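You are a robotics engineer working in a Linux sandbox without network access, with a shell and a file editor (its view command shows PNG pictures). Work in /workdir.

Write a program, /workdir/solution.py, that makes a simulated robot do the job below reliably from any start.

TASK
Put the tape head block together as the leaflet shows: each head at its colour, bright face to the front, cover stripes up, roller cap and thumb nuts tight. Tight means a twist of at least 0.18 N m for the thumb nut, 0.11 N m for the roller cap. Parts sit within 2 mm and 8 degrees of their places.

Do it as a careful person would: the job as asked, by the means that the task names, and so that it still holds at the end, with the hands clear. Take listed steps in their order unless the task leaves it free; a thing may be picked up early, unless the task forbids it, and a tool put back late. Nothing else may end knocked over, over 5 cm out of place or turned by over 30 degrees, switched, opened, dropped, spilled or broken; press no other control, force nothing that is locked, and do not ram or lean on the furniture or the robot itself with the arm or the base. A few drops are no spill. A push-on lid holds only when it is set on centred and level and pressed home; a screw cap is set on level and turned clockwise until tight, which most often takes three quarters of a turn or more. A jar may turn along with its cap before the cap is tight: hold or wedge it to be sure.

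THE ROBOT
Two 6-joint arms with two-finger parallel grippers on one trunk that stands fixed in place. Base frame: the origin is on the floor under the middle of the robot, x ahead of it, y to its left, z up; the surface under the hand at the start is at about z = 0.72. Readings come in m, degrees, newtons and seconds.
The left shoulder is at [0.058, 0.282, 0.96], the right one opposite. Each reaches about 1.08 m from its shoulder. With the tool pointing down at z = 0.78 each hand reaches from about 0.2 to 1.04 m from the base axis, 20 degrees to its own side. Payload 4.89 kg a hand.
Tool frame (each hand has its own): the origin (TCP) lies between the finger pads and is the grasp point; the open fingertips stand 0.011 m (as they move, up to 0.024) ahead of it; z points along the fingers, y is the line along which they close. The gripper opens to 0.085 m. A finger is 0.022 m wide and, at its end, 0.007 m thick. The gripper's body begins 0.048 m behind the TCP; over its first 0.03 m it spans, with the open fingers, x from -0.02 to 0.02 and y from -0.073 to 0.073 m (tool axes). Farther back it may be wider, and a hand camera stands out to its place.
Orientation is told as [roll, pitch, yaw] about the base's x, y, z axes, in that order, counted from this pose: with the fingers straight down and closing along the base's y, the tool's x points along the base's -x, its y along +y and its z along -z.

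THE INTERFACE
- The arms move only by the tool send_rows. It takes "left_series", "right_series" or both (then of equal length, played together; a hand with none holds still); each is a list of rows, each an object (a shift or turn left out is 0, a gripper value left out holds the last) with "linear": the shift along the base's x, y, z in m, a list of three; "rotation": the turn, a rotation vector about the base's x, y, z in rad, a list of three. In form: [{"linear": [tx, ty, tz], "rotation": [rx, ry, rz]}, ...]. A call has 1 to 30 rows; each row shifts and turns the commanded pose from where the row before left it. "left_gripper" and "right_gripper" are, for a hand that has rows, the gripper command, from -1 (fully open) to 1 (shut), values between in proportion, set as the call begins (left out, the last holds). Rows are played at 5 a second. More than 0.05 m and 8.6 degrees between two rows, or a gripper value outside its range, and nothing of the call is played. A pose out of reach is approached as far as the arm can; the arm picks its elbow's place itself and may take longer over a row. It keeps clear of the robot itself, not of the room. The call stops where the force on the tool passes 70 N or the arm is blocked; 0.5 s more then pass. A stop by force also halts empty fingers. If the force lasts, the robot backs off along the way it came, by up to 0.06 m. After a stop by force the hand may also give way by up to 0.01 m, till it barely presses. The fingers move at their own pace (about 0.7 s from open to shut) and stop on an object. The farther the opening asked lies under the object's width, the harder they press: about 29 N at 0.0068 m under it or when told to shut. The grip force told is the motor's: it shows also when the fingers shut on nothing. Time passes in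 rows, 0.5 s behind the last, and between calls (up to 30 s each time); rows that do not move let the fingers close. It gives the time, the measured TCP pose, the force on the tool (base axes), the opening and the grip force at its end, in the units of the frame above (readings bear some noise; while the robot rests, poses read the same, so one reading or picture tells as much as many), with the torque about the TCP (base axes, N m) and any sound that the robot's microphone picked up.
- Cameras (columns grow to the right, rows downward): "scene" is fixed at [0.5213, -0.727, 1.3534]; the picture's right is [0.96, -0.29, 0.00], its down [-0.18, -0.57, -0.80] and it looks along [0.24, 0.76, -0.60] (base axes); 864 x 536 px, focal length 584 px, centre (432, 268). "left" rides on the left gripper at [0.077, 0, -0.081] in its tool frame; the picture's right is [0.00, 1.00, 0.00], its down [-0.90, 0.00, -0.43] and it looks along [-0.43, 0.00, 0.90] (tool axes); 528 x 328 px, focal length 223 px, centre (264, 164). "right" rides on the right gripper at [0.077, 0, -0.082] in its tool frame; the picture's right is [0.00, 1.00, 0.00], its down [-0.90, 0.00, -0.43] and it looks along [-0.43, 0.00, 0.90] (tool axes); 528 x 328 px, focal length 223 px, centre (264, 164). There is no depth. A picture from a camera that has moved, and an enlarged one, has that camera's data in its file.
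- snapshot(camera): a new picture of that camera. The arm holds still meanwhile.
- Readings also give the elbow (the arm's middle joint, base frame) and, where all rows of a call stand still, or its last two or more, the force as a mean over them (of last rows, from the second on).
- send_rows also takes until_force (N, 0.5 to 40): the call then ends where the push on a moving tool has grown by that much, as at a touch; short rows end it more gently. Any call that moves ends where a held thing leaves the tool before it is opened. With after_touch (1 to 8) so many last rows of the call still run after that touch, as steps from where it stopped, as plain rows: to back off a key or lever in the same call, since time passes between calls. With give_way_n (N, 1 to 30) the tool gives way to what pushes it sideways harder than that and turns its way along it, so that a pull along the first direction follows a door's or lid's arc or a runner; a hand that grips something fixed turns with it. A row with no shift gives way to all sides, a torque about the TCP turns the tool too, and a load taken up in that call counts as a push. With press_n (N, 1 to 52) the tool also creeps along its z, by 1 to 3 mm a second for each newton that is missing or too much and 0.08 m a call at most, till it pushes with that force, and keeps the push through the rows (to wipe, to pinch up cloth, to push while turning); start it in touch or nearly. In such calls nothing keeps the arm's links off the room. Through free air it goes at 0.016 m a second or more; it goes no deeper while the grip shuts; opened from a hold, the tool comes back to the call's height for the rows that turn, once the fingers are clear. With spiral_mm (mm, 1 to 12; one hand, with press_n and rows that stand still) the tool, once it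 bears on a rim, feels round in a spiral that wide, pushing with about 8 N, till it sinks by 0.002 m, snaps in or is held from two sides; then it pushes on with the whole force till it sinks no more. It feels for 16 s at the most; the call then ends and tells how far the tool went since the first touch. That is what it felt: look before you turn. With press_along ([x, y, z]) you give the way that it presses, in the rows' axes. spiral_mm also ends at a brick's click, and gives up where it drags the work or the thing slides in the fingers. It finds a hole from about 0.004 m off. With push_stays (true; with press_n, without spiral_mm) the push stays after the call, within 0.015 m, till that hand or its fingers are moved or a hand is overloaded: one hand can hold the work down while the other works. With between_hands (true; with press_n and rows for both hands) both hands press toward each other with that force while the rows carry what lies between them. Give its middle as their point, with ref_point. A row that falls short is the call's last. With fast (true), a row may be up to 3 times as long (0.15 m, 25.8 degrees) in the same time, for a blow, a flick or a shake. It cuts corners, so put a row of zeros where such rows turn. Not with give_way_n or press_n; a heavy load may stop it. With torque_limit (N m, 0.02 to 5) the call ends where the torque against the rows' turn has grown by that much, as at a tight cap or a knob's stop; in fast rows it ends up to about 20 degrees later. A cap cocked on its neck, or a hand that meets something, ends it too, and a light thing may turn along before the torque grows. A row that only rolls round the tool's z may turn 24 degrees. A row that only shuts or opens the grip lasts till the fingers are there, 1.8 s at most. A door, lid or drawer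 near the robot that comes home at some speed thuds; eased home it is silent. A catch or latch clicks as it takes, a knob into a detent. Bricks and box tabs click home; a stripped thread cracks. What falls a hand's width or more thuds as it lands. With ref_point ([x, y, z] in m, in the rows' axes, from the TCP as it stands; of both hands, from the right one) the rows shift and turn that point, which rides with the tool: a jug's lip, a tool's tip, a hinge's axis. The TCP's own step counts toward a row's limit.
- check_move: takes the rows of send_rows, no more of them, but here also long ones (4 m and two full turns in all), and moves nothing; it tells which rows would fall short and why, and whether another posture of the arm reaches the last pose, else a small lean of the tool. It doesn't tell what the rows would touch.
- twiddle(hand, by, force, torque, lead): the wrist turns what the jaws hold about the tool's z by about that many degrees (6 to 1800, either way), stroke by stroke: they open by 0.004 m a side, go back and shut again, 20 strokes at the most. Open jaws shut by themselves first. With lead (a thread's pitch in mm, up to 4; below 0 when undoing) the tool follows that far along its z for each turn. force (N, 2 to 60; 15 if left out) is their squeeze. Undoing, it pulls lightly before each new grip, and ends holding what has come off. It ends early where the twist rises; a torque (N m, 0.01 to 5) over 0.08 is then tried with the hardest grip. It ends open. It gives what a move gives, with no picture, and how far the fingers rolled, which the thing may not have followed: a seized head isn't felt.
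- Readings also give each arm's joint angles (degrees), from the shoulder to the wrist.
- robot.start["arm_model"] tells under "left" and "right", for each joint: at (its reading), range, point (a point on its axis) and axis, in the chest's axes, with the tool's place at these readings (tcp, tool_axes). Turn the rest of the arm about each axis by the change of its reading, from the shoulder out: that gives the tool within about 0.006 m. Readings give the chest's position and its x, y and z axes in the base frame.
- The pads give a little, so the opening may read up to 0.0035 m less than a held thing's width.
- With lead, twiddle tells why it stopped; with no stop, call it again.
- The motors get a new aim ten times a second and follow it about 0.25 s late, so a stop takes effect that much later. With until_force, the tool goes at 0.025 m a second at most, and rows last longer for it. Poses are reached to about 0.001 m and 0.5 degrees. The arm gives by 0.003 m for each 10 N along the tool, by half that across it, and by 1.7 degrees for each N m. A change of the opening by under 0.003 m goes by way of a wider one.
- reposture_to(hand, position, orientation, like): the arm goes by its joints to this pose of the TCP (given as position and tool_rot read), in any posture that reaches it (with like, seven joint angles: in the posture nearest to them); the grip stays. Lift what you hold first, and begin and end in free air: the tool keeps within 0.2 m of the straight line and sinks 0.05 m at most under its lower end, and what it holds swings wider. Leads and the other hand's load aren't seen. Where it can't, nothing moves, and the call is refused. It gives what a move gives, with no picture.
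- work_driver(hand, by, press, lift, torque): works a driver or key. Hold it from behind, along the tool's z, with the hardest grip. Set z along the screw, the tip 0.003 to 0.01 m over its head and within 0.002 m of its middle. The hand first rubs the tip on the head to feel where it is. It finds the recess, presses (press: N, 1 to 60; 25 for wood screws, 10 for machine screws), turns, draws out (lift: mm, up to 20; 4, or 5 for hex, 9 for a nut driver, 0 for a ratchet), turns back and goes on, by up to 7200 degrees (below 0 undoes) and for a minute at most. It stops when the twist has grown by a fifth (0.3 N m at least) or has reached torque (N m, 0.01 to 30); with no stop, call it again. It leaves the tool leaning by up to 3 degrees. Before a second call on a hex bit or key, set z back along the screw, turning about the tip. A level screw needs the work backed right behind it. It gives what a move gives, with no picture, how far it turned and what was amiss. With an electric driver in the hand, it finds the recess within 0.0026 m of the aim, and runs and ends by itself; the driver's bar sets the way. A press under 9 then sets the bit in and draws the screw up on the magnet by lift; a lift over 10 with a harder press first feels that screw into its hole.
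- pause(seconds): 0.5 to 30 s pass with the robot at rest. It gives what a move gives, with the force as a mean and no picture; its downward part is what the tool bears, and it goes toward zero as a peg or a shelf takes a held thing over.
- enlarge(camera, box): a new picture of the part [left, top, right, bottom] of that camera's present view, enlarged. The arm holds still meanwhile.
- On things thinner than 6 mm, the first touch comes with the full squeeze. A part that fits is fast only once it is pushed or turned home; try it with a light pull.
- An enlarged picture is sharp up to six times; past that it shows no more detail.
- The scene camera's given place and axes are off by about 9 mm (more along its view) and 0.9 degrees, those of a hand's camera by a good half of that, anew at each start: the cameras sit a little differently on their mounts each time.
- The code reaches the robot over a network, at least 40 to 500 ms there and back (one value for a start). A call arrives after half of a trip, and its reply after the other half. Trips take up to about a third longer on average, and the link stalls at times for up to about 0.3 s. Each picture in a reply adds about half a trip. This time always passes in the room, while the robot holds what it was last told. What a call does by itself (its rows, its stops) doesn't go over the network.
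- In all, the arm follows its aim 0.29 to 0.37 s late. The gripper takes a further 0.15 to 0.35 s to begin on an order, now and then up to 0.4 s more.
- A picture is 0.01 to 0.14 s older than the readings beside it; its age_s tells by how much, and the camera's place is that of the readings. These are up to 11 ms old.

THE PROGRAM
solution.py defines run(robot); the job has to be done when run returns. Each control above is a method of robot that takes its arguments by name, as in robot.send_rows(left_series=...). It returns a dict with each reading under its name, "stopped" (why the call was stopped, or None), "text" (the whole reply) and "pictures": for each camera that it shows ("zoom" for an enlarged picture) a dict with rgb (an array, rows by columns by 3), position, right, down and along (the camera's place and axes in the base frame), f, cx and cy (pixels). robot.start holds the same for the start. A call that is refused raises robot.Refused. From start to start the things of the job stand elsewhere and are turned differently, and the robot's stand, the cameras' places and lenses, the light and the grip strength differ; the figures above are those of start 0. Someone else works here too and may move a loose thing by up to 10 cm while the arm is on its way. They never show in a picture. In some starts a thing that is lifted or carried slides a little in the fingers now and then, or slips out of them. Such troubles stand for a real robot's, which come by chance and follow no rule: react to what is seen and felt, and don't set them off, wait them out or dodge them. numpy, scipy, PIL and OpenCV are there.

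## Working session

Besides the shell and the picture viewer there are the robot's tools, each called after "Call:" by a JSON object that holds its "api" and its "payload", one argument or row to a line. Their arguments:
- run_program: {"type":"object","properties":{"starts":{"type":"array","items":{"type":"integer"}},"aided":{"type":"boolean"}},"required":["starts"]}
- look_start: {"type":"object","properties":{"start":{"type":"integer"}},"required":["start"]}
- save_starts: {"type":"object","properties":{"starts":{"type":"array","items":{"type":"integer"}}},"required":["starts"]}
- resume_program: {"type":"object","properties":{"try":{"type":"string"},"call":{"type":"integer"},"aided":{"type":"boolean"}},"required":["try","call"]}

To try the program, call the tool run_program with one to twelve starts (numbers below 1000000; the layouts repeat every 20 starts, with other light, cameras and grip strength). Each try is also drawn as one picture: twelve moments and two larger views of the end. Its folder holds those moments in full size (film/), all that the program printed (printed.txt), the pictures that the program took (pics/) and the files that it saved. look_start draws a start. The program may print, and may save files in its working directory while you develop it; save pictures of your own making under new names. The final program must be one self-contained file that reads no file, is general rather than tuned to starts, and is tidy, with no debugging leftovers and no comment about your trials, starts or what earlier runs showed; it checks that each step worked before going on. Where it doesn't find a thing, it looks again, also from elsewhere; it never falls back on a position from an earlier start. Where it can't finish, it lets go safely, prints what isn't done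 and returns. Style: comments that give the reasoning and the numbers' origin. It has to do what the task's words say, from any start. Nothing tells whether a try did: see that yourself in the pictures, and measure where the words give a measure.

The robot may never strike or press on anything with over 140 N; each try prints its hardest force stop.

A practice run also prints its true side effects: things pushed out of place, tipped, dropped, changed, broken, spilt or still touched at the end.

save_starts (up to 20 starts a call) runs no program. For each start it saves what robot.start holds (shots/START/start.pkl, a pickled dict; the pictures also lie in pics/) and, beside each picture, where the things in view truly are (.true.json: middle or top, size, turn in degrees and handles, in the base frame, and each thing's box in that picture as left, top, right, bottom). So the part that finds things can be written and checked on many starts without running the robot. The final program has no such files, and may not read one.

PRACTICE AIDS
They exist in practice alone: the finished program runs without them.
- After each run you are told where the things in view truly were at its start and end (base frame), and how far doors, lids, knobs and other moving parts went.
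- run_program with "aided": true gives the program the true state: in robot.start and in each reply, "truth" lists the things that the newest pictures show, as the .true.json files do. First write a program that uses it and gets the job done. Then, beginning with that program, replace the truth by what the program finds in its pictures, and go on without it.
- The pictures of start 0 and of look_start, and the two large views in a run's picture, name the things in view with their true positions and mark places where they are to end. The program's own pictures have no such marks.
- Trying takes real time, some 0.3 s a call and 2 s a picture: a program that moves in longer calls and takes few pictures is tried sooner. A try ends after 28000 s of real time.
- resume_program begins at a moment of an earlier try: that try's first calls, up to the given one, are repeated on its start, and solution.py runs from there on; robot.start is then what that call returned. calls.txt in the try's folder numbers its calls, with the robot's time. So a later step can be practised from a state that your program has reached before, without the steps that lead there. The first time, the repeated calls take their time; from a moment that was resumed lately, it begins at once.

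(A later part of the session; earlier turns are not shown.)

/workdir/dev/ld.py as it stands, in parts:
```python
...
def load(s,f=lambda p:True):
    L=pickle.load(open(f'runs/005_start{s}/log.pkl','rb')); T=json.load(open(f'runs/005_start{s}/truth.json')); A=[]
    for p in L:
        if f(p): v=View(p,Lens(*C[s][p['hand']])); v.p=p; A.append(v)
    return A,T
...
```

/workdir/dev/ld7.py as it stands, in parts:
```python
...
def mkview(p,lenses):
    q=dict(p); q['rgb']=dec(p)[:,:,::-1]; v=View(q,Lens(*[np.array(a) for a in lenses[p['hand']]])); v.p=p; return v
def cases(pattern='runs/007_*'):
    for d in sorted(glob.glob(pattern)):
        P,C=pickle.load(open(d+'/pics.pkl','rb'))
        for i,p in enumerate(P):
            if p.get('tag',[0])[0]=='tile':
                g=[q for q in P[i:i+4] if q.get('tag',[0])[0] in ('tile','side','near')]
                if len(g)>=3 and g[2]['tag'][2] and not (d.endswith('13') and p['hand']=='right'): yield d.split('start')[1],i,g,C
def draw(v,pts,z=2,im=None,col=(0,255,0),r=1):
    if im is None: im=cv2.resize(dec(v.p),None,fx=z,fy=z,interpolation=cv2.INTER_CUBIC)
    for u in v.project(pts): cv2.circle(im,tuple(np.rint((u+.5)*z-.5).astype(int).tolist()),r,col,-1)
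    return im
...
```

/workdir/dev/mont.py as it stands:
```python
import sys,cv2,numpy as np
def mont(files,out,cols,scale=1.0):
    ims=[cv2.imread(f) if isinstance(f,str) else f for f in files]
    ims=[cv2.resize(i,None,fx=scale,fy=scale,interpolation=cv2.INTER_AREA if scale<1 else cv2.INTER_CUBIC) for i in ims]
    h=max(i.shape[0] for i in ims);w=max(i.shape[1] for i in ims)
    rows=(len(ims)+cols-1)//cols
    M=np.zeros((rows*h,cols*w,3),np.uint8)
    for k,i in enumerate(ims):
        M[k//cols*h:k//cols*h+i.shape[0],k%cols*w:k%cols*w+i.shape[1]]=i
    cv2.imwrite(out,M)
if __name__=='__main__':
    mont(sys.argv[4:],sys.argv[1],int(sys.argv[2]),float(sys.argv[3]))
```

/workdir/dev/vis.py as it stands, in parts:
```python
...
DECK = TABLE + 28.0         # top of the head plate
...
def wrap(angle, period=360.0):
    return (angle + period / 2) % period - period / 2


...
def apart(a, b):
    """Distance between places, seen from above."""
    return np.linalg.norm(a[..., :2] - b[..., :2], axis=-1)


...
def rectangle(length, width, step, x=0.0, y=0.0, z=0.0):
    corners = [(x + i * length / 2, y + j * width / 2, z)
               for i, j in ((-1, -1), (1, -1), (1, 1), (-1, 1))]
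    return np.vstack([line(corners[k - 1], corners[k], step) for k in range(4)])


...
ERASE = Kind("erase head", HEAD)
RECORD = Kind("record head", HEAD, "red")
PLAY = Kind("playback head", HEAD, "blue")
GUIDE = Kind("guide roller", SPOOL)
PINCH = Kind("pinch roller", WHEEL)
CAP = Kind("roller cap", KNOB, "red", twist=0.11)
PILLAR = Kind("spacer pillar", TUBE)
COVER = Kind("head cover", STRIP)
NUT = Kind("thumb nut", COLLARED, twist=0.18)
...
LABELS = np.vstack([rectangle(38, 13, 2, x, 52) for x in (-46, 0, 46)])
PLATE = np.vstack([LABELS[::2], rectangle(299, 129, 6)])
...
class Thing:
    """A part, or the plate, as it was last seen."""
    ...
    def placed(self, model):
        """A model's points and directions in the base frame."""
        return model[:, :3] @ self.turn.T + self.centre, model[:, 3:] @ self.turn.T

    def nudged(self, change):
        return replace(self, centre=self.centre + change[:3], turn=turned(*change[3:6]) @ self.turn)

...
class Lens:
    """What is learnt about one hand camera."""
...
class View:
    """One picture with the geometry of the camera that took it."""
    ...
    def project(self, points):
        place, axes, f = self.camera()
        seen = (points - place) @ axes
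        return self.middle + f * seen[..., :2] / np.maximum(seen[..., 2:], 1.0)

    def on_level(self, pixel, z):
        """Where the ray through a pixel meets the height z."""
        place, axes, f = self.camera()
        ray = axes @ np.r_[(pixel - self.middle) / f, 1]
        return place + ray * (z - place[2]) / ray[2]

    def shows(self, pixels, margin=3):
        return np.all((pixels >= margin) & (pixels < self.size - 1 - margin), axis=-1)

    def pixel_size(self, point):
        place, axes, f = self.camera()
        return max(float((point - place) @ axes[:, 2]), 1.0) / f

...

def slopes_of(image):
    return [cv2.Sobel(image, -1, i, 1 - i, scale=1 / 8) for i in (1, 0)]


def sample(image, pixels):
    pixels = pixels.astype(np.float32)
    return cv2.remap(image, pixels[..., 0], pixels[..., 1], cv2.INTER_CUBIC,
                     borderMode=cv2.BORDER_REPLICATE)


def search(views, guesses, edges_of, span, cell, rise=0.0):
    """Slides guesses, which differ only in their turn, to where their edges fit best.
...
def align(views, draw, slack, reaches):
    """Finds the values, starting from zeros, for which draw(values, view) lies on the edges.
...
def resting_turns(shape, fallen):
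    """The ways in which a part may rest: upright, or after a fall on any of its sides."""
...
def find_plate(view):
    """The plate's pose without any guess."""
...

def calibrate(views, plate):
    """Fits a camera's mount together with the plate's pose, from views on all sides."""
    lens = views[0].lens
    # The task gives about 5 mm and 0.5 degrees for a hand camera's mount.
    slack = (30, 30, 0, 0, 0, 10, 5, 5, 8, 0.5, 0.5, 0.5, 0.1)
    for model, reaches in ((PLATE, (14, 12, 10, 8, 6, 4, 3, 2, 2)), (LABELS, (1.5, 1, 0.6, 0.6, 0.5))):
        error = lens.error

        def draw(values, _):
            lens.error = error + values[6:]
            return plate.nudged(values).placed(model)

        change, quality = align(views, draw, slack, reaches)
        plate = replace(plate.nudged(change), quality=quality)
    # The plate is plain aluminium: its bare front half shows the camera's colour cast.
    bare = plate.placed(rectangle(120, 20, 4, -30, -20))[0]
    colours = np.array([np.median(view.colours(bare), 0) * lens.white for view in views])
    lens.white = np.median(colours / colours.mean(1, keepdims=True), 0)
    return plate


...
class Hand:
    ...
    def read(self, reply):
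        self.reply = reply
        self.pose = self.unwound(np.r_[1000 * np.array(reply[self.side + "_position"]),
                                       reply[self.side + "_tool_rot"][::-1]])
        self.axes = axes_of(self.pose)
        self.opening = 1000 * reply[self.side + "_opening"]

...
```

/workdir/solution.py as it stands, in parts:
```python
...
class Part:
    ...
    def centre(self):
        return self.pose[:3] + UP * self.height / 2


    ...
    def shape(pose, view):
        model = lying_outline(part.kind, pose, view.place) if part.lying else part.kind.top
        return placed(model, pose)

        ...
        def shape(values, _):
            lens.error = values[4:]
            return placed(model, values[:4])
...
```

View /tmp/a.png

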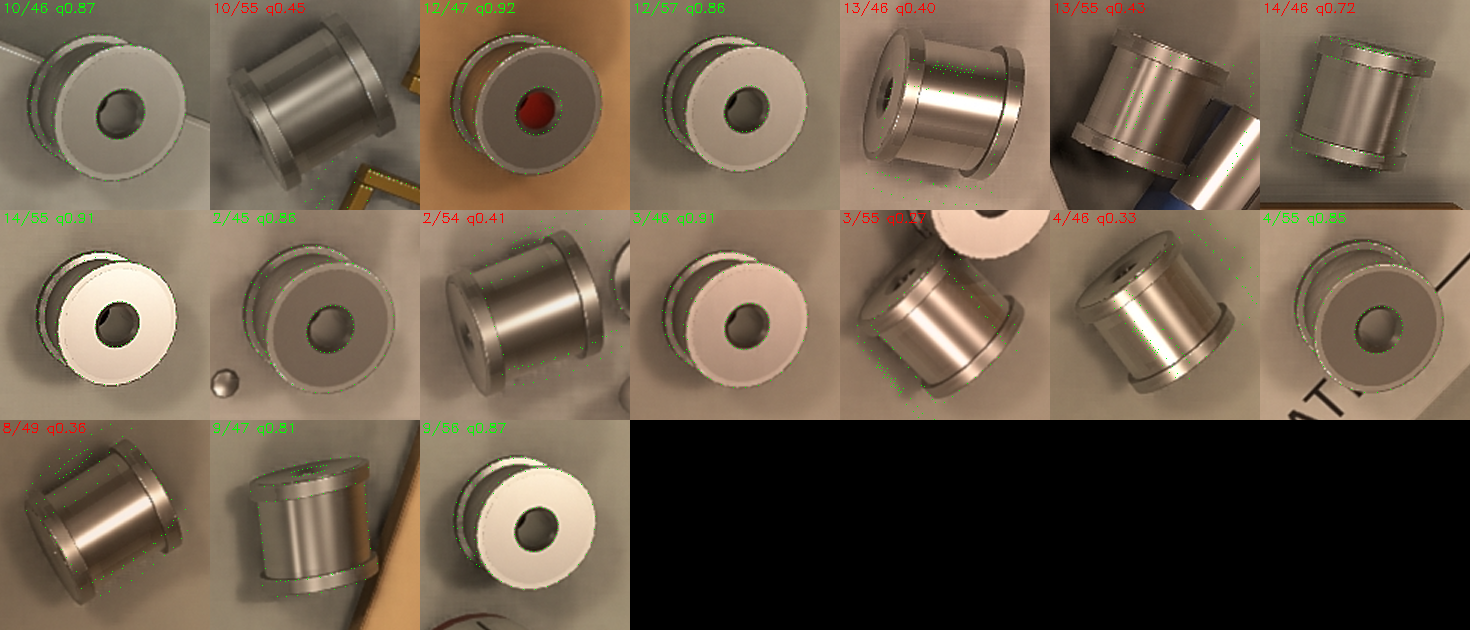

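```bash
cd /workdir; cat > dev/t_rank.py <<'E'
import sys; sys.path.insert(0,'/workdir/dev')
from ld7 import *
import vis
K={k.name:k for k in (ERASE,RECORD,PLAY,GUIDE,PINCH,CAP,PILLAR,COVER,NUT)}
g0=View.grain
data=[]
for s,i,g,C in cases():
    t=g[2]['tag'][2]
    if t['name']=='head cover': continue
    if min(abs(t['tilt']-a) for a in (0,90,180))>4: continue
    data.append((s,i,t,[mkview(p,C) for p in g[1:3]]))
for sig,w in ((0,0),(2,1),(3,1),(2,0.7),(1.5,1)):
    View.grain=g0 if not sig else (lambda self,a,h,c:(lambda G:G-w*cv2.GaussianBlur(G,(0,0),sig))(g0(self,a,h,c)))
    R={}
    for s,i,t,V in data:
        k=K[t['name']]; c=1000*np.array(t['centre']); a=np.r_[c[:2]+[4,-4],750]
        r=search(V,[Thing(a,u,k) for u in resting_turns(k.shape,True)],Thing.edges,16,0.8,28)
        tt=min(t['tilt'],180-t['tilt']) if k.shape.reversible else t['tilt']
        ok=[j for j,p in enumerate(r) if apart(p.centre,c)<2 and abs(p.centre[2]-c[2])<4 and abs(p.tilt-tt)<5]
        R.setdefault(k.name,[]).append(ok[0] if ok else -1)
    print(sig,w)
    for n,r in R.items(): print('   ',n,r)
E
time python3 dev/t_rank.py
```

```text
0 0
    erase head [0, 0, 0, 0, 1, 0, 0, 0, 0]
    record head [0, 0, 0, 0, 0, 0, 3, 0, 0, 0]
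    playback head [1, 0, 0, 2, 1, 0, 0, 0, 0]
    pinch roller [0, 0, 0, 0, 0, 0, 0, 0, 0]
    roller cap [0, 0, 0, 0, 0, 0, 0]
    spacer pillar [0, 0, 0, 0, 0, 0, 0, 0, 0, 0]
    thumb nut [0, 0, -1, 1, 0, 1, 0, 0, 0, 6, -1, 0, 1]
    guide roller [0, 9, 0, 0, 6, -1, -1, 0, 0, -1, 0, 12, 5, 0, 8, 2, 0]
2 1
    erase head [0, 0, 0, 0, 0, 0, 4, 1, 0]
    record head [0, 0, 0, 0, 0, 0, 1, 0, 0, 1]
    playback head [2, 0, 0, 0, 5, 0, 0, 0, 0]
    pinch roller [0, 0, 0, 0, 0, 0, 0, 0, 0]
    roller cap [0, 0, 0, 0, 0, 0, 1]
    spacer pillar [0, 0, 0, 0, 0, 0, 0, 0, 0, 0]
    thumb nut [0, 0, -1, 2, 0, 1, 0, 0, 0, -1, -1, 0, 2]
    guide roller [0, 0, 0, 0, 0, 6, -1, 0, 0, -1, 0, -1, -1, 0, -1, 0, 0]
3 1
    erase head [0, 0, 0, 0, 0, 0, 2, 0, 0]
    record head [0, 0, 0, 0, 0, 0, 1, 0, 0, 0]
    playback head [2, 0, 0, 0, 4, 0, 0, 0, 0]
    pinch roller [0, 0, 0, 0, 0, 0, 0, 0, 0]
    roller cap [0, 0, 0, 0, 0, 0, 0]
    spacer pillar [0, 0, 0, 0, 0, 0, 0, 0, 0, 0]
    thumb nut [0, 0, -1, 1, 0, 1, 0, 0, 0, -1, -1, 0, 1]
    guide roller [0, 0, 0, 0, 0, 9, -1, 0, 0, -1, 0, -1, -1, 0, -1, 0, 0]
2 0.7
    erase head [0, 0, 0, 0, 0, 0, 0, 0, 0]
    record head [0, 0, 0, 0, 0, 0, 2, 0, 0, 1]
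    playback head [2, 0, 0, 0, 3, 0, 0, 0, 0]
    pinch roller [0, 0, 0, 0, 0, 0, 0, 0, 0]
    roller cap [0, 0, 0, 0, 0, 0, 0]
    spacer pillar [0, 0, 0, 0, 0, 0, 0, 0, 0, 0]
    thumb nut [0, 0, -1, 1, 0, 1, 0, 0, 0, 0, -1, 0, 1]
    guide roller [0, 2, 0, 0, 2, -1, -1, 0, 0, -1, 0, -1, -1, 0, -1, 0, 0]
1.5 1
    erase head [0, 0, 0, 0, 0, 0, 4, 1, 0]
    record head [0, 0, 0, 0, 0, 0, 0, 45, 0, 1]
    playback head [2, 0, 2, 0, 5, 0, 0, 0, 2]
    pinch roller [0, 0, 0, 0, 0, 0, 0, 0, 0]
    roller cap [0, 0, 0, 0, 0, 1, 3]
    spacer pillar [0, 0, 0, 0, 0, 0, 0, 0, 0, 0]
    thumb nut [0, 0, -1, -1, 0, 5, 0, 0, 0, -1, -1, 0, 2]
    guide roller [0, 0, 0, 0, 0, 1, -1, 0, 0, 5, 0, -1, -1, -1, -1, -1, 0]
real	2m41.453s
user	2m38.873s
sys	0m0.558s
```

```bash
cd /workdir; cat > dev/t_rank.py <<'E'
import sys; sys.path.insert(0,'/workdir/dev')
from ld7 import *
import vis
K={k.name:k for k in (ERASE,RECORD,PLAY,GUIDE,PINCH,CAP,PILLAR,COVER,NUT)}
data=[]
for s,i,g,C in cases():
    t=g[2]['tag'][2]
    if t['name'] not in ('guide roller','thumb nut','playback head'): continue
    if min(abs(t['tilt']-a) for a in (0,90,180))>4: continue
    data.append((s,i,t,[mkview(p,C) for p in g[1:3]]))
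def mk(hp,tau,bl,c0):
    def grain(self,around,half,cell):
        x, y = np.meshgrid(*[cell * np.arange(-half, half + 1)] * 2)
        pixels = self.project(around + np.dstack([x, y, 0 * x]))
        gx,gy=[s-cv2.GaussianBlur(s,(0,0),hp) if hp else s for s in self.slopes]
        xx, yy, xy = (gx * gx).sum(2), (gy * gy).sum(2), (gx * gy).sum(2)
        G=np.dstack([xx-yy,2*xy])/(xx+yy+tau**2)[...,None]
        G=sample(cv2.GaussianBlur(G,(0,0),bl*cell/self.pixel_size(around)),pixels)*self.shows(pixels)[...,None]
        if c0: G=G/(np.linalg.norm(G,axis=2,keepdims=True)+c0)
        return G.astype(np.float32)
    return grain
for a in eval(sys.argv[1]):
    View.grain=mk(*a)
    R={}
    for s,i,t,V in data:
        k=K[t['name']]; c=1000*np.array(t['centre']); a0=np.r_[c[:2]+[4,-4],750]
        r=search(V,[Thing(a0,u,k) for u in resting_turns(k.shape,True)],Thing.edges,16,0.8,28)
        tt=min(t['tilt'],180-t['tilt']) if k.shape.reversible else t['tilt']
        ok=[j for j,p in enumerate(r) if apart(p.centre,c)<2 and abs(p.centre[2]-c[2])<4 and abs(p.tilt-tt)<5]
        R.setdefault(k.name,[]).append(ok[0] if ok else -1)
    print(a,*R.values())
E
export OMP_NUM_THREADS=1 OPENBLAS_NUM_THREADS=1; time (python3 dev/t_rank.py "[(0,4,0.7,0),(3,2,0.7,0),(3,2,0.7,0.2),(2,1.5,0.7,0.2)]" & python3 dev/t_rank.py "[(3,3,1,0.2),(3,3,0.5,0.2),(2,2,1,0.1),(5,3,0.7,0.2)]"; wait)
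```

```text
(0, 4, 0.7, 0) [-1, 2, -1, 1, 1, 3, 0, 5, -1] [-1, -1, -1, -1, -1, -1, -1, -1, -1, -1, -1, -1, -1] [-1, -1, -1, -1, -1, -1, -1, -1, -1, -1, -1, -1, 4, -1, 6, -1, -1]
(3, 2, 0.7, 0) [-1, 0, -1, 0, 0, 1, 0, 0, -1] [-1, -1, -1, -1, -1, -1, -1, -1, -1, -1, -1, -1, -1] [-1, 1, -1, -1, -1, -1, -1, -1, -1, -1, -1, 6, 2, -1, 1, -1, -1]
(3, 2, 0.7, 0.2) [-1, 0, -1, 0, 0, 2, 0, 0, -1] [-1, -1, -1, -1, -1, -1, -1, -1, -1, -1, -1, -1, -1] [-1, 3, -1, -1, -1, -1, -1, -1, -1, -1, -1, 0, 0, -1, 0, -1, -1]
(2, 1.5, 0.7, 0.2) [-1, 0, -1, 0, 0, 1, 0, 0, -1] [-1, -1, -1, -1, -1, -1, -1, -1, -1, -1, -1, -1, -1] [-1, 1, -1, -1, -1, 7, -1, -1, -1, -1, -1, 0, 0, -1, 0, -1, -1]
(3, 3, 1, 0.2) [-1, 0, -1, 0, 0, 6, 0, 0, -1] [-1, -1, -1, -1, -1, -1, -1, -1, -1, -1, -1, -1, -1] [-1, 3, -1, -1, -1, -1, -1, -1, -1, -1, -1, 0, 0, -1, 0, -1, -1]
(3, 3, 0.5, 0.2) [-1, 0, -1, 0, 0, 0, 0, 0, -1] [-1, -1, -1, -1, -1, -1, -1, -1, -1, -1, -1, -1, -1] [-1, 0, -1, -1, -1, -1, -1, -1, -1, -1, -1, 0, 0, -1, 0, -1, -1]
(2, 2, 1, 0.1) [-1, 0, -1, 0, 0, 5, 0, 1, -1] [-1, -1, -1, -1, -1, -1, -1, -1, -1, -1, -1, -1, -1] [-1, 1, -1, -1, -1, -1, -1, -1, -1, -1, -1, 0, 0, -1, 0, -1, -1]
(5, 3, 0.7, 0.2) [-1, 0, -1, 0, 0, 4, 0, 0, -1] [-1, -1, -1, -1, -1, -1, -1, -1, -1, -1, -1, -1, -1] [-1, 4, -1, -1, -1, -1, -1, -1, -1, -1, -1, -1, 2, -1, 1, -1, -1]
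real	0m49.207s
user	1m33.936s
sys	0m2.095s
```

```bash
cd /workdir; python3 - <<'E'
s=open('dev/t_rank.py').read()
a=s.index('def mk'); b=s.index('for a in eval')
s=s[:a]+'''def mk(hp,tau,bl,c0,n=3):
    def grain(self,around,half,cell):
        x, y = np.meshgrid(*[cell/n * np.arange(-half*n, half*n + 1)] * 2)
        pixels = self.project(around + np.dstack([x, y, 0 * x]))
        im=sample(self.rgb,pixels)
        gx,gy=slopes_of(im-cv2.GaussianBlur(im,(0,0),hp) if hp else im)
        xx, yy, xy = (gx * gx).sum(2), (gy * gy).sum(2), (gx * gy).sum(2)
        G=np.dstack([xx-yy,2*xy])*(self.shows(pixels)/(xx+yy+tau**2))[...,None]
        G=cv2.GaussianBlur(G,(0,0),bl*n)[::n,::n]
        if c0: G=G/(np.linalg.norm(G,axis=2,keepdims=True)+c0)
        return G.astype(np.float32)
    return grain
'''+s[b:]
open('dev/t_rank.py','w').write(s)
E
export OMP_NUM_THREADS=1 OPENBLAS_NUM_THREADS=1; time (python3 dev/t_rank.py "[(0,4,0.7,0),(3,2,0.7,0),(3,2,0.7,0.2),(2,1.5,0.7,0.2)]" & python3 dev/t_rank.py "[(3,3,1,0.2),(3,3,0.5,0.2),(2,2,1,0.1),(5,3,0.7,0.2),(3,3,0.7,0.2,2)]"; wait)
```

```text
(0, 4, 0.7, 0) [0, 0, 1, 0, 0, 1, 0, 0, 0] [0, 0, 0, 1, 0, 1, 0, 0, 0, 7, 1, 0, 1] [0, 7, 0, 0, 3, 6, -1, 0, 0, 6, 0, 10, 3, 0, 4, -1, 0]
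(3, 2, 0.7, 0) [0, 0, 0, 0, 0, 0, 0, 0, 0] [0, 0, 0, 1, 0, 1, 0, 0, 0, 1, 1, 0, 1] [0, 0, 0, 0, 0, 2, 0, 0, 0, 0, 0, 2, 0, 0, 0, 0, 0]
(3, 2, 0.7, 0.2) [0, 0, 0, 0, 0, 0, 0, 0, 0] [0, 0, 0, 1, 0, 1, 0, 0, 0, 0, 1, 0, 1] [0, 0, 0, 0, 0, 0, 0, 0, 0, 0, 0, 1, 0, 0, 0, 0, 0]
(2, 1.5, 0.7, 0.2) [0, 0, 0, 0, 0, 0, 0, 0, 0] [0, 0, 0, 1, 0, 1, 0, 0, 0, 0, 1, 0, 1] [0, 0, 0, 0, 0, 0, 0, 0, 0, 0, 0, 1, 0, 0, 0, 0, 0]
(3, 3, 1, 0.2) [0, 0, 0, 0, 0, 0, 0, 0, 0] [0, 0, 0, 1, 0, 1, 0, 0, 0, 0, 1, 0, 1] [0, 0, 0, 0, 0, 0, 0, 0, 0, 0, 0, 1, 0, 0, 0, 0, 0]
(3, 3, 0.5, 0.2) [0, 0, 0, 0, 2, 0, 0, 0, 0] [0, 0, 0, 1, 0, 1, 0, 0, 0, 0, 1, 0, 1] [0, 0, 0, 0, 0, 0, 0, 0, 0, 0, 0, 0, 0, 0, 0, 0, 0]
(2, 2, 1, 0.1) [0, 0, 0, 0, 0, 0, 0, 0, 0] [0, 0, 0, 1, 0, 1, 0, 0, 0, 0, 1, 0, 1] [0, 0, 0, 0, 0, 0, 0, 0, 0, 0, 0, 1, 0, 0, 0, 0, 0]
(5, 3, 0.7, 0.2) [0, 0, 0, 0, 0, 0, 0, 0, 0] [0, 0, 0, 1, 0, 1, 0, 0, 0, 0, 1, 0, 0] [0, 0, 0, 0, 0, 2, 0, 0, 0, 0, 0, 0, 0, 0, 0, 0, 0]
(3, 3, 0.7, 0.2, 2) [0, 0, 0, 0, 0, 0, 0, 0, 0] [0, 0, 0, -1, 0, 0, 0, 0, 0, 0, 0, 0, 0] [0, 0, 0, 0, 0, 1, 0, 0, 0, 0, 0, 0, 0, 0, 0, 0, 0]
real	1m3.767s
user	1m54.016s
sys	0m0.792s
```

```bash
cd /workdir; python3 - <<'E'
s=open('src/b_vision.py').read()
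a=s.index('        x, y = np.meshgrid(*[cell * np.arange(-half'); b=s.index('def slopes_of')
s=s[:a]+'''        x, y = np.meshgrid(*[cell / 3 * np.arange(-3 * half, 3 * half + 1)] * 2)
        pixels = self.project(around + np.dstack([x, y, 0 * x]))
        fine = sample(self.rgb, pixels)
        # Taking off a blurred copy leaves the sharp edges, without highlights and shadows.
        gx, gy = slopes_of(fine - cv2.GaussianBlur(fine, (0, 0), 3))
        xx, yy, xy = (gx * gx).sum(2), (gy * gy).sum(2), (gx * gy).sum(2)
        weight = self.shows(pixels) / (xx + yy + 2.5 ** 2)      # weaker slopes are noise
        grain = np.dstack([(xx - yy) * weight, 2 * xy * weight])
        grain = cv2.GaussianBlur(grain, (0, 0), 2)[::3, ::3]
        return grain / (np.linalg.norm(grain, axis=2, keepdims=True) + 0.2)


'''+s[b:]
open('src/b_vision.py','w').write(s)
E
cat src/a_models.py src/b_vision.py src/c_hand.py > dev/vis.py; time python3 dev/t_fall.py guide; python3 dev/t_fall.py nut
```

```text
guide roller 0.87(180) 0.80(90) 0.86(0) 0.89(90) 0.83(90) 0.85(90) 0.91(0) 0.86(0) 0.80(90) 0.91(0) 0.62(90) 0.79(90) 0.85(0) 0.79(90) 0.81(90) 0.87(180)
    BAD 12/47 t0>0 d[-0.4 -0.4  0.1] q0.92 ['red', 'red'] 0.2s
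thumb nut 0.67(0) 0.85(0) 0.69(0) 0.76(180) 0.83(0) 0.80(180) 0.75(0) 0.75(0) 0.76(0) 0.64(90) 0.84(180) 0.74(0) 0.69(180)
    BAD 12/101 t104>90 d[-4.4  0.4 17.4] q0.46 ['', ''] 0.2s
    BAD 3/100 t162>180 d[-0.6  1.6 -0.2] q0.58 ['', ''] 0.2s
real	0m3.959s
user	0m3.993s
sys	0m0.145s
```

View /tmp/a.png

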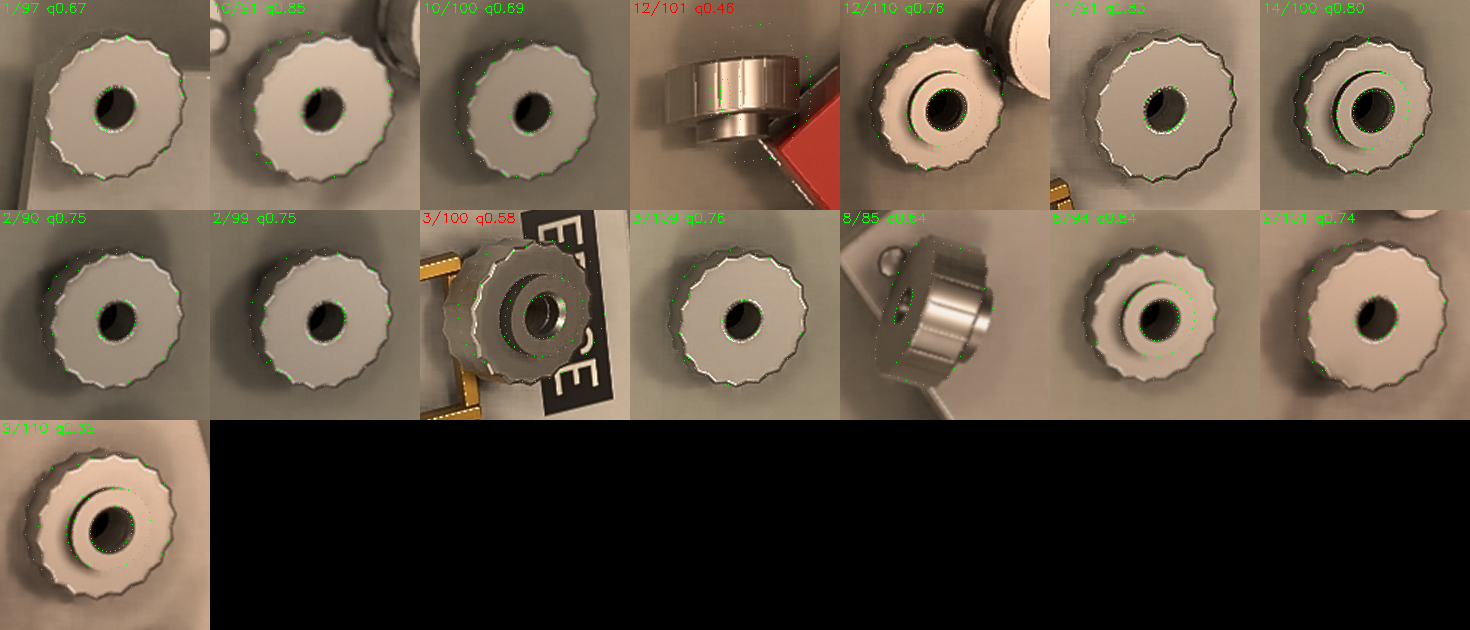

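```bash
cd /workdir; cat > dev/t_cal.py <<'E'
import sys; sys.path.insert(0,'/workdir/dev')
from ld7 import *
for d in sorted(glob.glob(sys.argv[1])):
    P,C=pickle.load(open(d+'/pics.pkl','rb'))
    out=[]
    for h,sl in (('right',slice(2,8)),('left',slice(8,14))):
        lens=Lens(np.array(C[h][0])); V=[]
        for p in P[sl]:
            assert p['hand']==h
            v=mkview(p,C); v.lens=lens; V.append(v)
        t0=time.time(); p0=find_plate(V[0]); t1=time.time(); p=calibrate(V,p0); t2=time.time()
        T=[t for q in P[sl] for t in q['truth'] if t['name']=='head plate'][0]
        out.append(f"q0 {p0.quality:.2f} q {p.quality:.2f} d {p.centre[:2]-1000*np.array(T['centre'][:2])} {wrap(p.yaw-T['yaw']):.1f} e{np.round(lens.error,1)} {t1-t0:.0f}s")
    print(d[14:],' | '.join(out))
E
export OMP_NUM_THREADS=1 OPENBLAS_NUM_THREADS=1; (python3 dev/t_cal.py 'runs/007_start1*' & python3 dev/t_cal.py 'runs/007_start[2-9]'; wait)
```

```text
2 q0 0.88 q 0.98 d [0.84 0.65] 0.1 e[-1.6 -1.3  6.8  0.3 -0.   0.4 -0. ] 3s | q0 0.85 q 0.93 d [1.06 0.56] 0.1 e[-2.1  6.7 -7.9  0.2 -0.1  0.2 -0.2] 3s
3 q0 1.00 q 0.97 d [ 0.11 -0.34] -0.2 e[-0.3 -5.1  3.5 -0.4  0.4 -0.3 -0.1] 2s | q0 0.88 q 0.97 d [ 0.22 -0.75] -0.2 e[-0.4 -3.9  2.2  0.5  0.1 -0.4 -0. ] 3s
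4 q0 0.95 q 1.00 d [-0.06  0.47] 0.1 e[ 2.1  2.8 -8.3  0.3  0.3  0.5  0.3] 3s | q0 0.96 q 1.00 d [-0.43  0.29] -0.0 e[ 4.2 -1.4 -8.   0.7 -0.3 -0.3 -0.1] 3s
8 q0 1.00 q 0.96 d [-0.24 -0.52] -0.5 e[-0.5  1.7 -3.1 -0.1  0.2 -0.4  0. ] 3s | q0 1.00 q 0.97 d [-0.06 -0.53] -0.5 e[-3.5  0.2  0.3  0.1 -0.4 -0.1 -0.2] 3s
9 q0 0.94 q 0.97 d [-0.02 -0.44] 0.1 e[-0.8 -0.7  6.7 -0.3  0.4  0.6  0.1] 3s | q0 0.95 q 0.96 d [-0.26 -0.35] 0.2 e[-4.5  2.2 -9.4  0.1 -0.5  0.  -0.2] 3s
1 q0 1.00 q 0.94 d [ 0.16 -0.93] 0.5 e[-0.1  3.8  1.5  0.3 -0.3  0.5  0.1] 3s | q0 0.96 q 0.97 d [ 0.45 -1.19] 0.4 e[ 2.7 -2.5 -0.5  0.8  0.5 -0.2  0. ] 3s
10 q0 0.88 q 0.98 d [-0.14  0.14] 0.3 e[-4.4 -0.1 12.3 -0.   0.5  0.2 -0. ] 3s | q0 1.00 q 0.99 d [-0.38  0.18] 0.3 e[-0.3  2.3 -2.7  0.1 -0.3 -0.2  0.1] 3s
12 q0 1.00 q 0.99 d [ 0.28 -0.93] -0.4 e[ 0.9 -1.6 -2.   0.1  0.1 -0.3  0. ] 3s | q0 1.00 q 0.98 d [ 0.25 -0.47] -0.5 e[-0.4 -3.7 -3.5  0.3 -0.7  0.7 -0.2] 3s
13 q0 0.85 q 0.65 d [-5.96  1.34] 0.5 e[-3.3 -2.5 12.7  0.1  0.6 -0.1 -0. ] 3s | q0 1.00 q 0.99 d [-0.04 -1.05] -0.0 e[-2.1 -2.6 -0.4 -0.8  0.6  0.3 -0.3] 3s
14 q0 1.00 q 0.96 d [-0.11  0.44] 0.1 e[-1.4  4.2  8.  -0.5  0.2  0.1 -0.1] 3s | q0 0.85 q 0.97 d [-0.18  0.46] 0.1 e[  0.7   1.3 -11.6  -0.3   0.3  -0.1   0.2] 3s
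```

```bash
cd /workdir; cat > /tmp/t.py <<'E'
import sys; sys.path.insert(0,'/workdir/dev')
from ld7 import *
P,C=pickle.load(open('runs/007_start13/pics.pkl','rb'))
lens=Lens(np.array(C['right'][0])); V=[]
for p in P[2:8]:
    v=mkview(p,C); v.lens=lens; V.append(v)
p0=find_plate(V[0])
ims=[draw(v,p0.placed(PLATE)[0],1,col=(0,0,255)) for v in V]
p=calibrate(V,p0)
ims=[draw(v,p.placed(PLATE)[0],1,im) for v,im in zip(V,ims)]
mont(ims,'/tmp/a.png',3,0.9)
for i in range(3):
    p=calibrate(V,p); print(p.centre,p.quality,lens.error)
E
python3 /tmp/t.py
```

```text
[723.15  46.83 748.  ] 0.9755555555555555 [-6.13  1.69 15.69 -0.03  0.6   0.43 -0.08]
[723.15  46.83 748.  ] 0.9755555555555555 [-6.13  1.69 15.7  -0.03  0.6   0.43 -0.09]
[723.15  46.83 748.  ] 0.9755555555555555 [-6.13  1.69 15.7  -0.03  0.6   0.43 -0.09]
```

View /tmp/a.png

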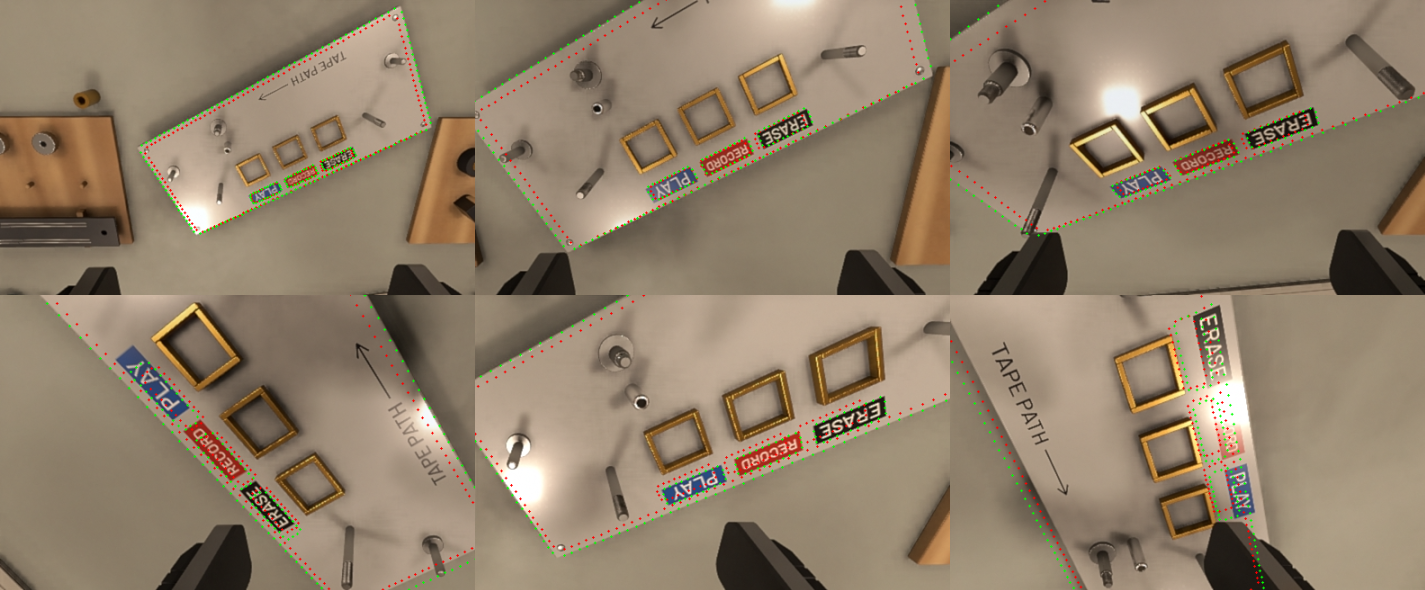

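```bash
cd /workdir; cat > dev/t_cal2.py <<'E'
import sys; sys.path.insert(0,'/workdir/dev')
from ld7 import *
rng=np.random.default_rng(int(sys.argv[2]))
for d in sorted(glob.glob(sys.argv[1])):
    P,C=pickle.load(open(d+'/pics.pkl','rb'))
    out=[]
    for h,sl in (('right',slice(2,8)),('left',slice(8,14))):
      for rep in range(3):
        want=rng.choice([-1,1],3)*rng.uniform(0.5,1,3)*[9,9,20]
        lens=Lens(np.array(C[h][0])); V=[]
        for p in P[sl]:
            v=mkview(p,C); v.lens=lens; v.given_place=v.given_place+v.given_axes@(C[h][1][:3]-want); V.append(v)
        T=[t for q in P[sl] for t in q['truth'] if t['name']=='head plate'][0]
        p=p0=find_plate(V[0]); qs=[]
        for i in range(3):
            p=calibrate(V,p); qs.append(round(p.quality,2))
            if p.quality>0.88: break
        e=apart(p.centre,1000*np.array(T['centre']))
        out.append(f"{p0.quality:.2f} {qs}"+(f" BAD {e:.0f} y{wrap(p0.yaw-T['yaw']):.0f} d0 {apart(p0.centre,1000*np.array(T['centre'])):.0f} {np.round(want)}" if e>2 else ''))
    print(d[14:],' | '.join(out))
E
export OMP_NUM_THREADS=1 OPENBLAS_NUM_THREADS=1; time (python3 dev/t_cal2.py 'runs/007_start1*' 1 & python3 dev/t_cal2.py 'runs/007_start[2-9]' 2; wait)
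```

```text
2 0.73 [0.67, 0.98] | 0.87 [0.72, 0.72, 0.98] | 0.79 [0.98] | 0.79 [0.93] | 0.81 [0.75, 0.93] | 0.91 [0.68, 0.68, 0.69] BAD 9 y0 d0 13 [-6.  9. 15.]
3 0.86 [0.97] | 0.90 [0.97] | 0.86 [0.85, 0.85, 0.85] BAD 10 y-1 d0 12 [ 8.  6. 19.] | 0.85 [0.93] | 0.84 [0.97] | 0.77 [0.97]
4 0.84 [1.0] | 0.75 [0.71, 0.71, 0.71] BAD 11 y1 d0 9 [  5.  -5. -16.] | 0.87 [0.71, 0.71, 0.71] BAD 11 y1 d0 10 [ -8.  -5. -15.] | 0.81 [0.88] BAD 10 y-0 d0 7 [ -7.   7. -19.] | 0.79 [1.0] | 0.83 [1.0]
8 0.85 [0.96] | 0.91 [0.96] | 0.80 [0.96] | 0.86 [0.97] | 0.85 [0.97] | 0.89 [0.97]
9 0.83 [0.97] | 0.75 [0.97] | 0.84 [0.97] | 0.73 [0.96] | 0.84 [0.71, 0.75, 0.75] BAD 10 y1 d0 6 [ 8.  6. 20.] | 0.73 [0.96]
1 0.86 [0.71, 0.71, 0.71] BAD 8 y1 d0 9 [-5.  9. 13.] | 0.79 [0.94] | 0.73 [0.38, 0.4, 0.4] BAD 6 y1 d0 9 [-7. -6. 18.] | 0.89 [0.68, 0.97] | 0.77 [0.97] | 0.73 [0.97]
10 0.85 [0.79, 0.98] | 0.83 [0.98] | 0.81 [0.98] | 0.83 [0.99] | 0.83 [0.99] | 0.86 [0.99]
12 0.83 [0.82, 0.79, 0.99] | 0.84 [0.99] | 0.79 [0.99] | 0.80 [0.98] | 0.85 [0.78, 0.78, 0.78] BAD 9 y0 d0 12 [-7.  5. 17.] | 0.84 [0.56, 0.98]
13 0.85 [0.98] | 0.81 [0.66, 0.65, 0.71] BAD 4 y0 d0 14 [ 5.  6. 13.] | 0.81 [0.66, 0.64, 0.98] | 0.79 [0.99] | 0.91 [0.7, 0.68, 0.99] | 0.87 [0.99]
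14 0.82 [0.96] | 0.87 [0.81, 0.81, 0.81] BAD 10 y0 d0 13 [-8.  5. 14.] | 0.82 [0.96] | 0.85 [0.97] | 0.87 [0.97] | 0.86 [0.8, 0.73, 0.96]
real	1m25.325s
user	2m44.366s
sys	0m3.601s
```

```bash
cd /workdir; python3 - <<'E'
s=open('src/b_vision.py').read()
a=s.index('def calibrate')
s=s[:a]+'''def calibrate(views, rough):
    """Fits a camera's mount together with the plate's pose, from views on all sides."""
    lens, labels = views[0].lens, rough.placed(LABELS)[0].mean(0)
    anchor = views[0].project(labels)

    def draw(values, _):
        lens.error = error + values[6:]
        return plate.nudged(values).placed(model)

    # The task gives about 5 mm (more along the view) and 0.5 degrees for a hand camera's
    # mount. That is enough to mistake one edge for the next, so the fit starts from many sides.
    slack = (30, 30, 0, 0, 0, 10, 5, 5, 8, 0.5, 0.5, 0.5, 0.1)
    fits = []
    for shift in product((-7, 0, 7), (-7, 0, 7), (-14, 0, 14)):
        lens.error = np.r_[shift, np.zeros(4)]
        plate = replace(rough, centre=rough.centre + views[0].on_level(anchor, DECK) - labels)
        for model, reaches in ((PLATE, (7, 6, 5, 4, 3, 2, 2)), (LABELS, (1.5, 1, 0.6, 0.6, 0.5))):
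            error = lens.error
            change, quality = align(views, draw, slack, reaches)
            plate = replace(plate.nudged(change), quality=quality)
        fits.append((plate, lens.error))
    plate, lens.error = max(fits, key=lambda fit: fit[0].quality)
    # The plate is plain aluminium: its bare front half shows the camera's colour cast.
    bare = plate.placed(rectangle(120, 20, 4, -30, -20))[0]
    colours = np.array([np.median(view.colours(bare), 0) * lens.white for view in views])
    lens.white = np.median(colours / colours.mean(1, keepdims=True), 0)
    return plate
'''
open('src/b_vision.py','w').write(s)
E
cat src/a_models.py src/b_vision.py src/c_hand.py > dev/vis.py; sed -i 's/for i in range(3):/for i in range(1):/' dev/t_cal2.py
export OMP_NUM_THREADS=1 OPENBLAS_NUM_THREADS=1; time (python3 dev/t_cal2.py 'runs/007_start1*' 1 & python3 dev/t_cal2.py 'runs/007_start[2-9]' 2; wait)
```

```text
2 0.73 [0.98] | 0.87 [0.98] | 0.79 [0.98] | 0.79 [0.93] | 0.81 [0.93] | 0.91 [0.93]
3 0.86 [0.97] | 0.90 [0.97] | 0.86 [0.97] | 0.85 [0.97] | 0.84 [0.97] | 0.77 [0.97]
4 0.84 [1.0] | 0.75 [1.0] | 0.87 [1.0] | 0.81 [1.0] | 0.79 [1.0] | 0.83 [1.0]
8 0.85 [0.96] | 0.91 [0.96] | 0.80 [0.96] | 0.86 [0.97] | 0.85 [0.97] | 0.89 [0.97]
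9 0.83 [0.97] | 0.75 [0.97] | 0.84 [0.97] | 0.73 [0.96] | 0.84 [0.96] | 0.73 [0.96]
1 0.86 [0.94] | 0.79 [0.94] | 0.73 [0.94] | 0.89 [0.97] | 0.77 [0.97] | 0.73 [0.97]
10 0.85 [0.98] | 0.83 [0.98] | 0.81 [0.98] | 0.83 [0.99] | 0.83 [0.99] | 0.86 [0.99]
12 0.83 [0.99] | 0.84 [0.99] | 0.79 [0.99] | 0.80 [0.98] | 0.85 [0.98] | 0.84 [0.98]
13 0.85 [0.98] | 0.81 [0.84] BAD 10 y0 d0 14 [ 5.  6. 13.] | 0.81 [0.98] | 0.79 [0.74] BAD 10 y0 d0 13 [ -5.   7. -14.] | 0.91 [0.7] BAD 10 y0 d0 16 [-6.  8. 16.] | 0.87 [0.99]
14 0.82 [0.96] | 0.87 [0.96] | 0.82 [0.96] | 0.85 [0.97] | 0.87 [0.97] | 0.86 [0.97]
real	2m16.804s
user	4m26.356s
sys	0m3.565s
```

```bash
cd /workdir; cat > /tmp/t.py <<'E'
import sys; sys.path.insert(0,'/workdir/dev')
from ld7 import *
P,C=pickle.load(open('runs/007_start13/pics.pkl','rb'))
h='left'; want=np.array([-5,7,-14.])
for want in ([-5,7,-14.],[-6,8,16.],[-5.5,7.5,15.5]):
  lens=Lens(np.array(C[h][0])); V=[]
  for p in P[8:14]:
    v=mkview(p,C); v.lens=lens; v.given_place=v.given_place+v.given_axes@(C[h][1][:3]-want); V.append(v)
  p0=find_plate(V[0])
  ims=[draw(v,p0.placed(PLATE)[0],1,col=(0,0,255)) for v in V]
  p=calibrate(V,p0)
  ims=[draw(v,p.placed(PLATE)[0],1,im) for v,im in zip(V,ims)]
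  print(p.centre,p.quality,lens.error)
  if p.quality<0.9: mont(ims,'/tmp/a.png',3,0.8)
E
python3 /tmp/t.py
```

```text
[719.48  38.24 748.  ] 0.7388888888888889 [-13.59   5.28 -15.9   -0.56   0.51   0.63  -0.18]
[713.48  50.45 748.  ] 0.6988888888888889 [-2.14  3.33 10.63 -0.15  0.38  1.05  0.14]
[719.48  38.24 748.  ] 0.7388888888888889 [-14.08   5.77  13.62  -0.56   0.51   0.63  -0.18]
```

View /tmp/a.png

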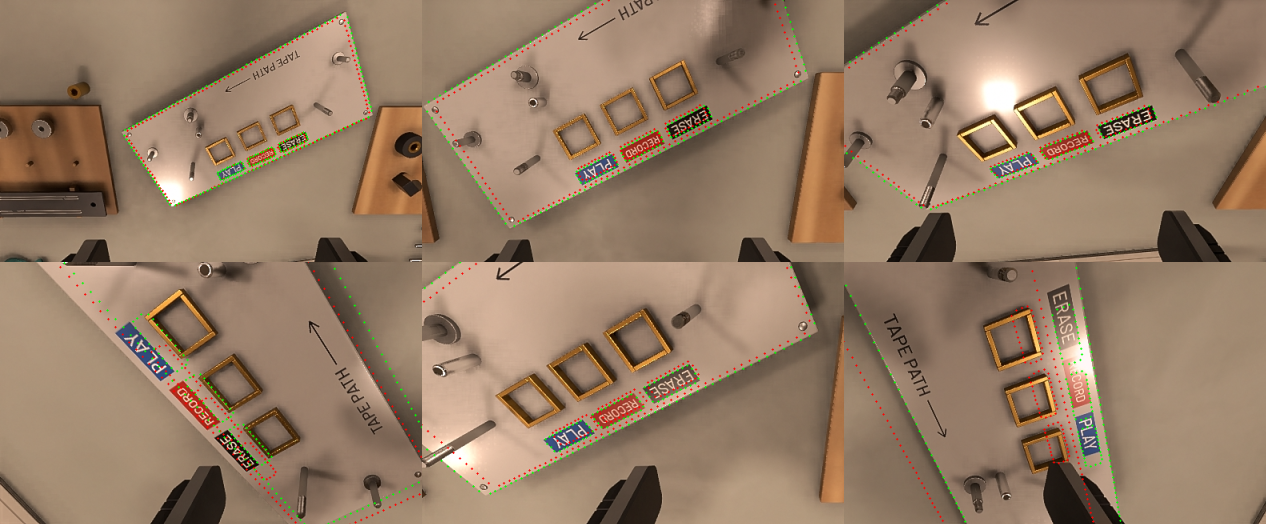

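```bash
cd /workdir; sed -i 's/product((-7, 0, 7), (-7, 0, 7), (-14, 0, 14))/product(range(-12, 13, 6), range(-12, 13, 6), (-9, 9))/' src/b_vision.py
cat src/a_models.py src/b_vision.py src/c_hand.py > dev/vis.py
export OMP_NUM_THREADS=1 OPENBLAS_NUM_THREADS=1; time (python3 dev/t_cal2.py 'runs/007_start1*' 1 & python3 dev/t_cal2.py 'runs/007_start[2-9]' 2; wait) | grep -c BAD
python3 - <<'E'
import json,glob,numpy as np
for s in range(20):
    T={}
    for f in glob.glob(f'/workdir/shots/{s}/pics/*.true.json'):
        J=json.load(open(f)); J=J if isinstance(J,list) else J.get('things',J)
        for t in J: T[(t['name'],tuple(t['centre']))]=t
    if s==0: print(set(k[0] for k in T))
    print(s,[(t['name'][:6],[round(1000*a) for a in t['centre'][:2]],round(t.get('yaw',0)))+(([round(1000*a) for a in t['size']],) if 'leaf' in t['name'] and s<2 else ()) for t in sorted(T.values(),key=lambda t:t['name']) if any(k in t['name'] for k in ('leaf','plate','pillar','shirt'))])
E
```

```text
0
{'head cover', 'record head', 'guide roller', 'head plate', 'pinch roller', 'erase head', 'yellow jack plug', 'spacer pillar', 'playback head', 'thumb nut', 'head parts board', 'roller cap'}
0 [('head p', [742, 45], 13), ('spacer', [765, -118], 37), ('spacer', [933, -148], -91)]
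1 [('head p', [715, 4], -92), ('spacer', [580, -119], -72), ('spacer', [790, -301], 140)]
2 [('head p', [689, 131], -90), ('spacer', [780, -313], -116), ('spacer', [916, -56], -55)]
3 [('head p', [754, 109], 15), ('spacer', [875, -70], -84), ('spacer', [897, -356], 135)]
4 [('head p', [769, 84], 140), ('spacer', [945, -196], -133), ('spacer', [724, -316], 65)]
5 [('head p', [766, -113], 11), ('spacer', [1008, -413], -147), ('spacer', [841, -504], -3)]
6 [('head p', [727, 41], 173), ('spacer', [629, -100], 61), ('spacer', [645, -431], -60)]
7 [('head p', [721, 76], -177), ('spacer', [602, -63], 60), ('spacer', [702, -240], -99)]
8 [('head p', [758, -40], -139), ('spacer', [990, -38], -143), ('spacer', [810, -473], -60)]
9 [('head p', [777, 87], -156), ('spacer', [671, -111], 32), ('spacer', [803, -378], 95)]
10 [('head p', [752, 78], -20), ('spacer', [944, -32], 73), ('spacer', [639, -195], -164)]
11 [('head p', [759, -126], -178), ('spacer', [658, -322], -29), ('spacer', [702, -255], 124)]
12 [('head p', [732, 67], -166), ('spacer', [933, -255], 111), ('spacer', [652, -340], 171)]
13 [('head p', [723, 48], -63), ('spacer', [682, -164], 42), ('spacer', [786, -396], -144), ('teal b', [1074, -360], 0)]
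14 [('head p', [743, 104], -160), ('spacer', [948, 23], -3), ('spacer', [696, -219], -66)]
15 [('head p', [747, 58], -170), ('spacer', [853, -287], 127), ('spacer', [636, -89], 4)]
16 [('head p', [745, -14], -76), ('spacer', [626, -426], -93), ('spacer', [618, -57], -72)]
17 [('head p', [764, 41], 76), ('spacer', [535, -301], 42), ('spacer', [671, -408], 3)]
18 [('head p', [756, 3], -170), ('spacer', [1004, -61], 157), ('spacer', [995, -151], -37)]
19 [('head p', [730, 104], -170), ('spacer', [721, -297], -101), ('spacer', [956, -73], -84)]
real	2m55.172s
user	5m42.238s
sys	0m3.943s
```

```bash
cd /workdir; python3 - <<'E'
import sys; sys.path.insert(0,'dev')
from mont import mont
import cv2
A=[]
for s in (2,8,10,14,18,19,5,3,4):
    im=cv2.imread(f'shots/{s}/pics/000_scene.png')[40:,200:].copy(); cv2.putText(im,str(s),(5,25),0,0.9,(0,255,0),2); A.append(im)
mont(A,'/tmp/a.png',3,0.72)
E
```

```text
(no output)
```

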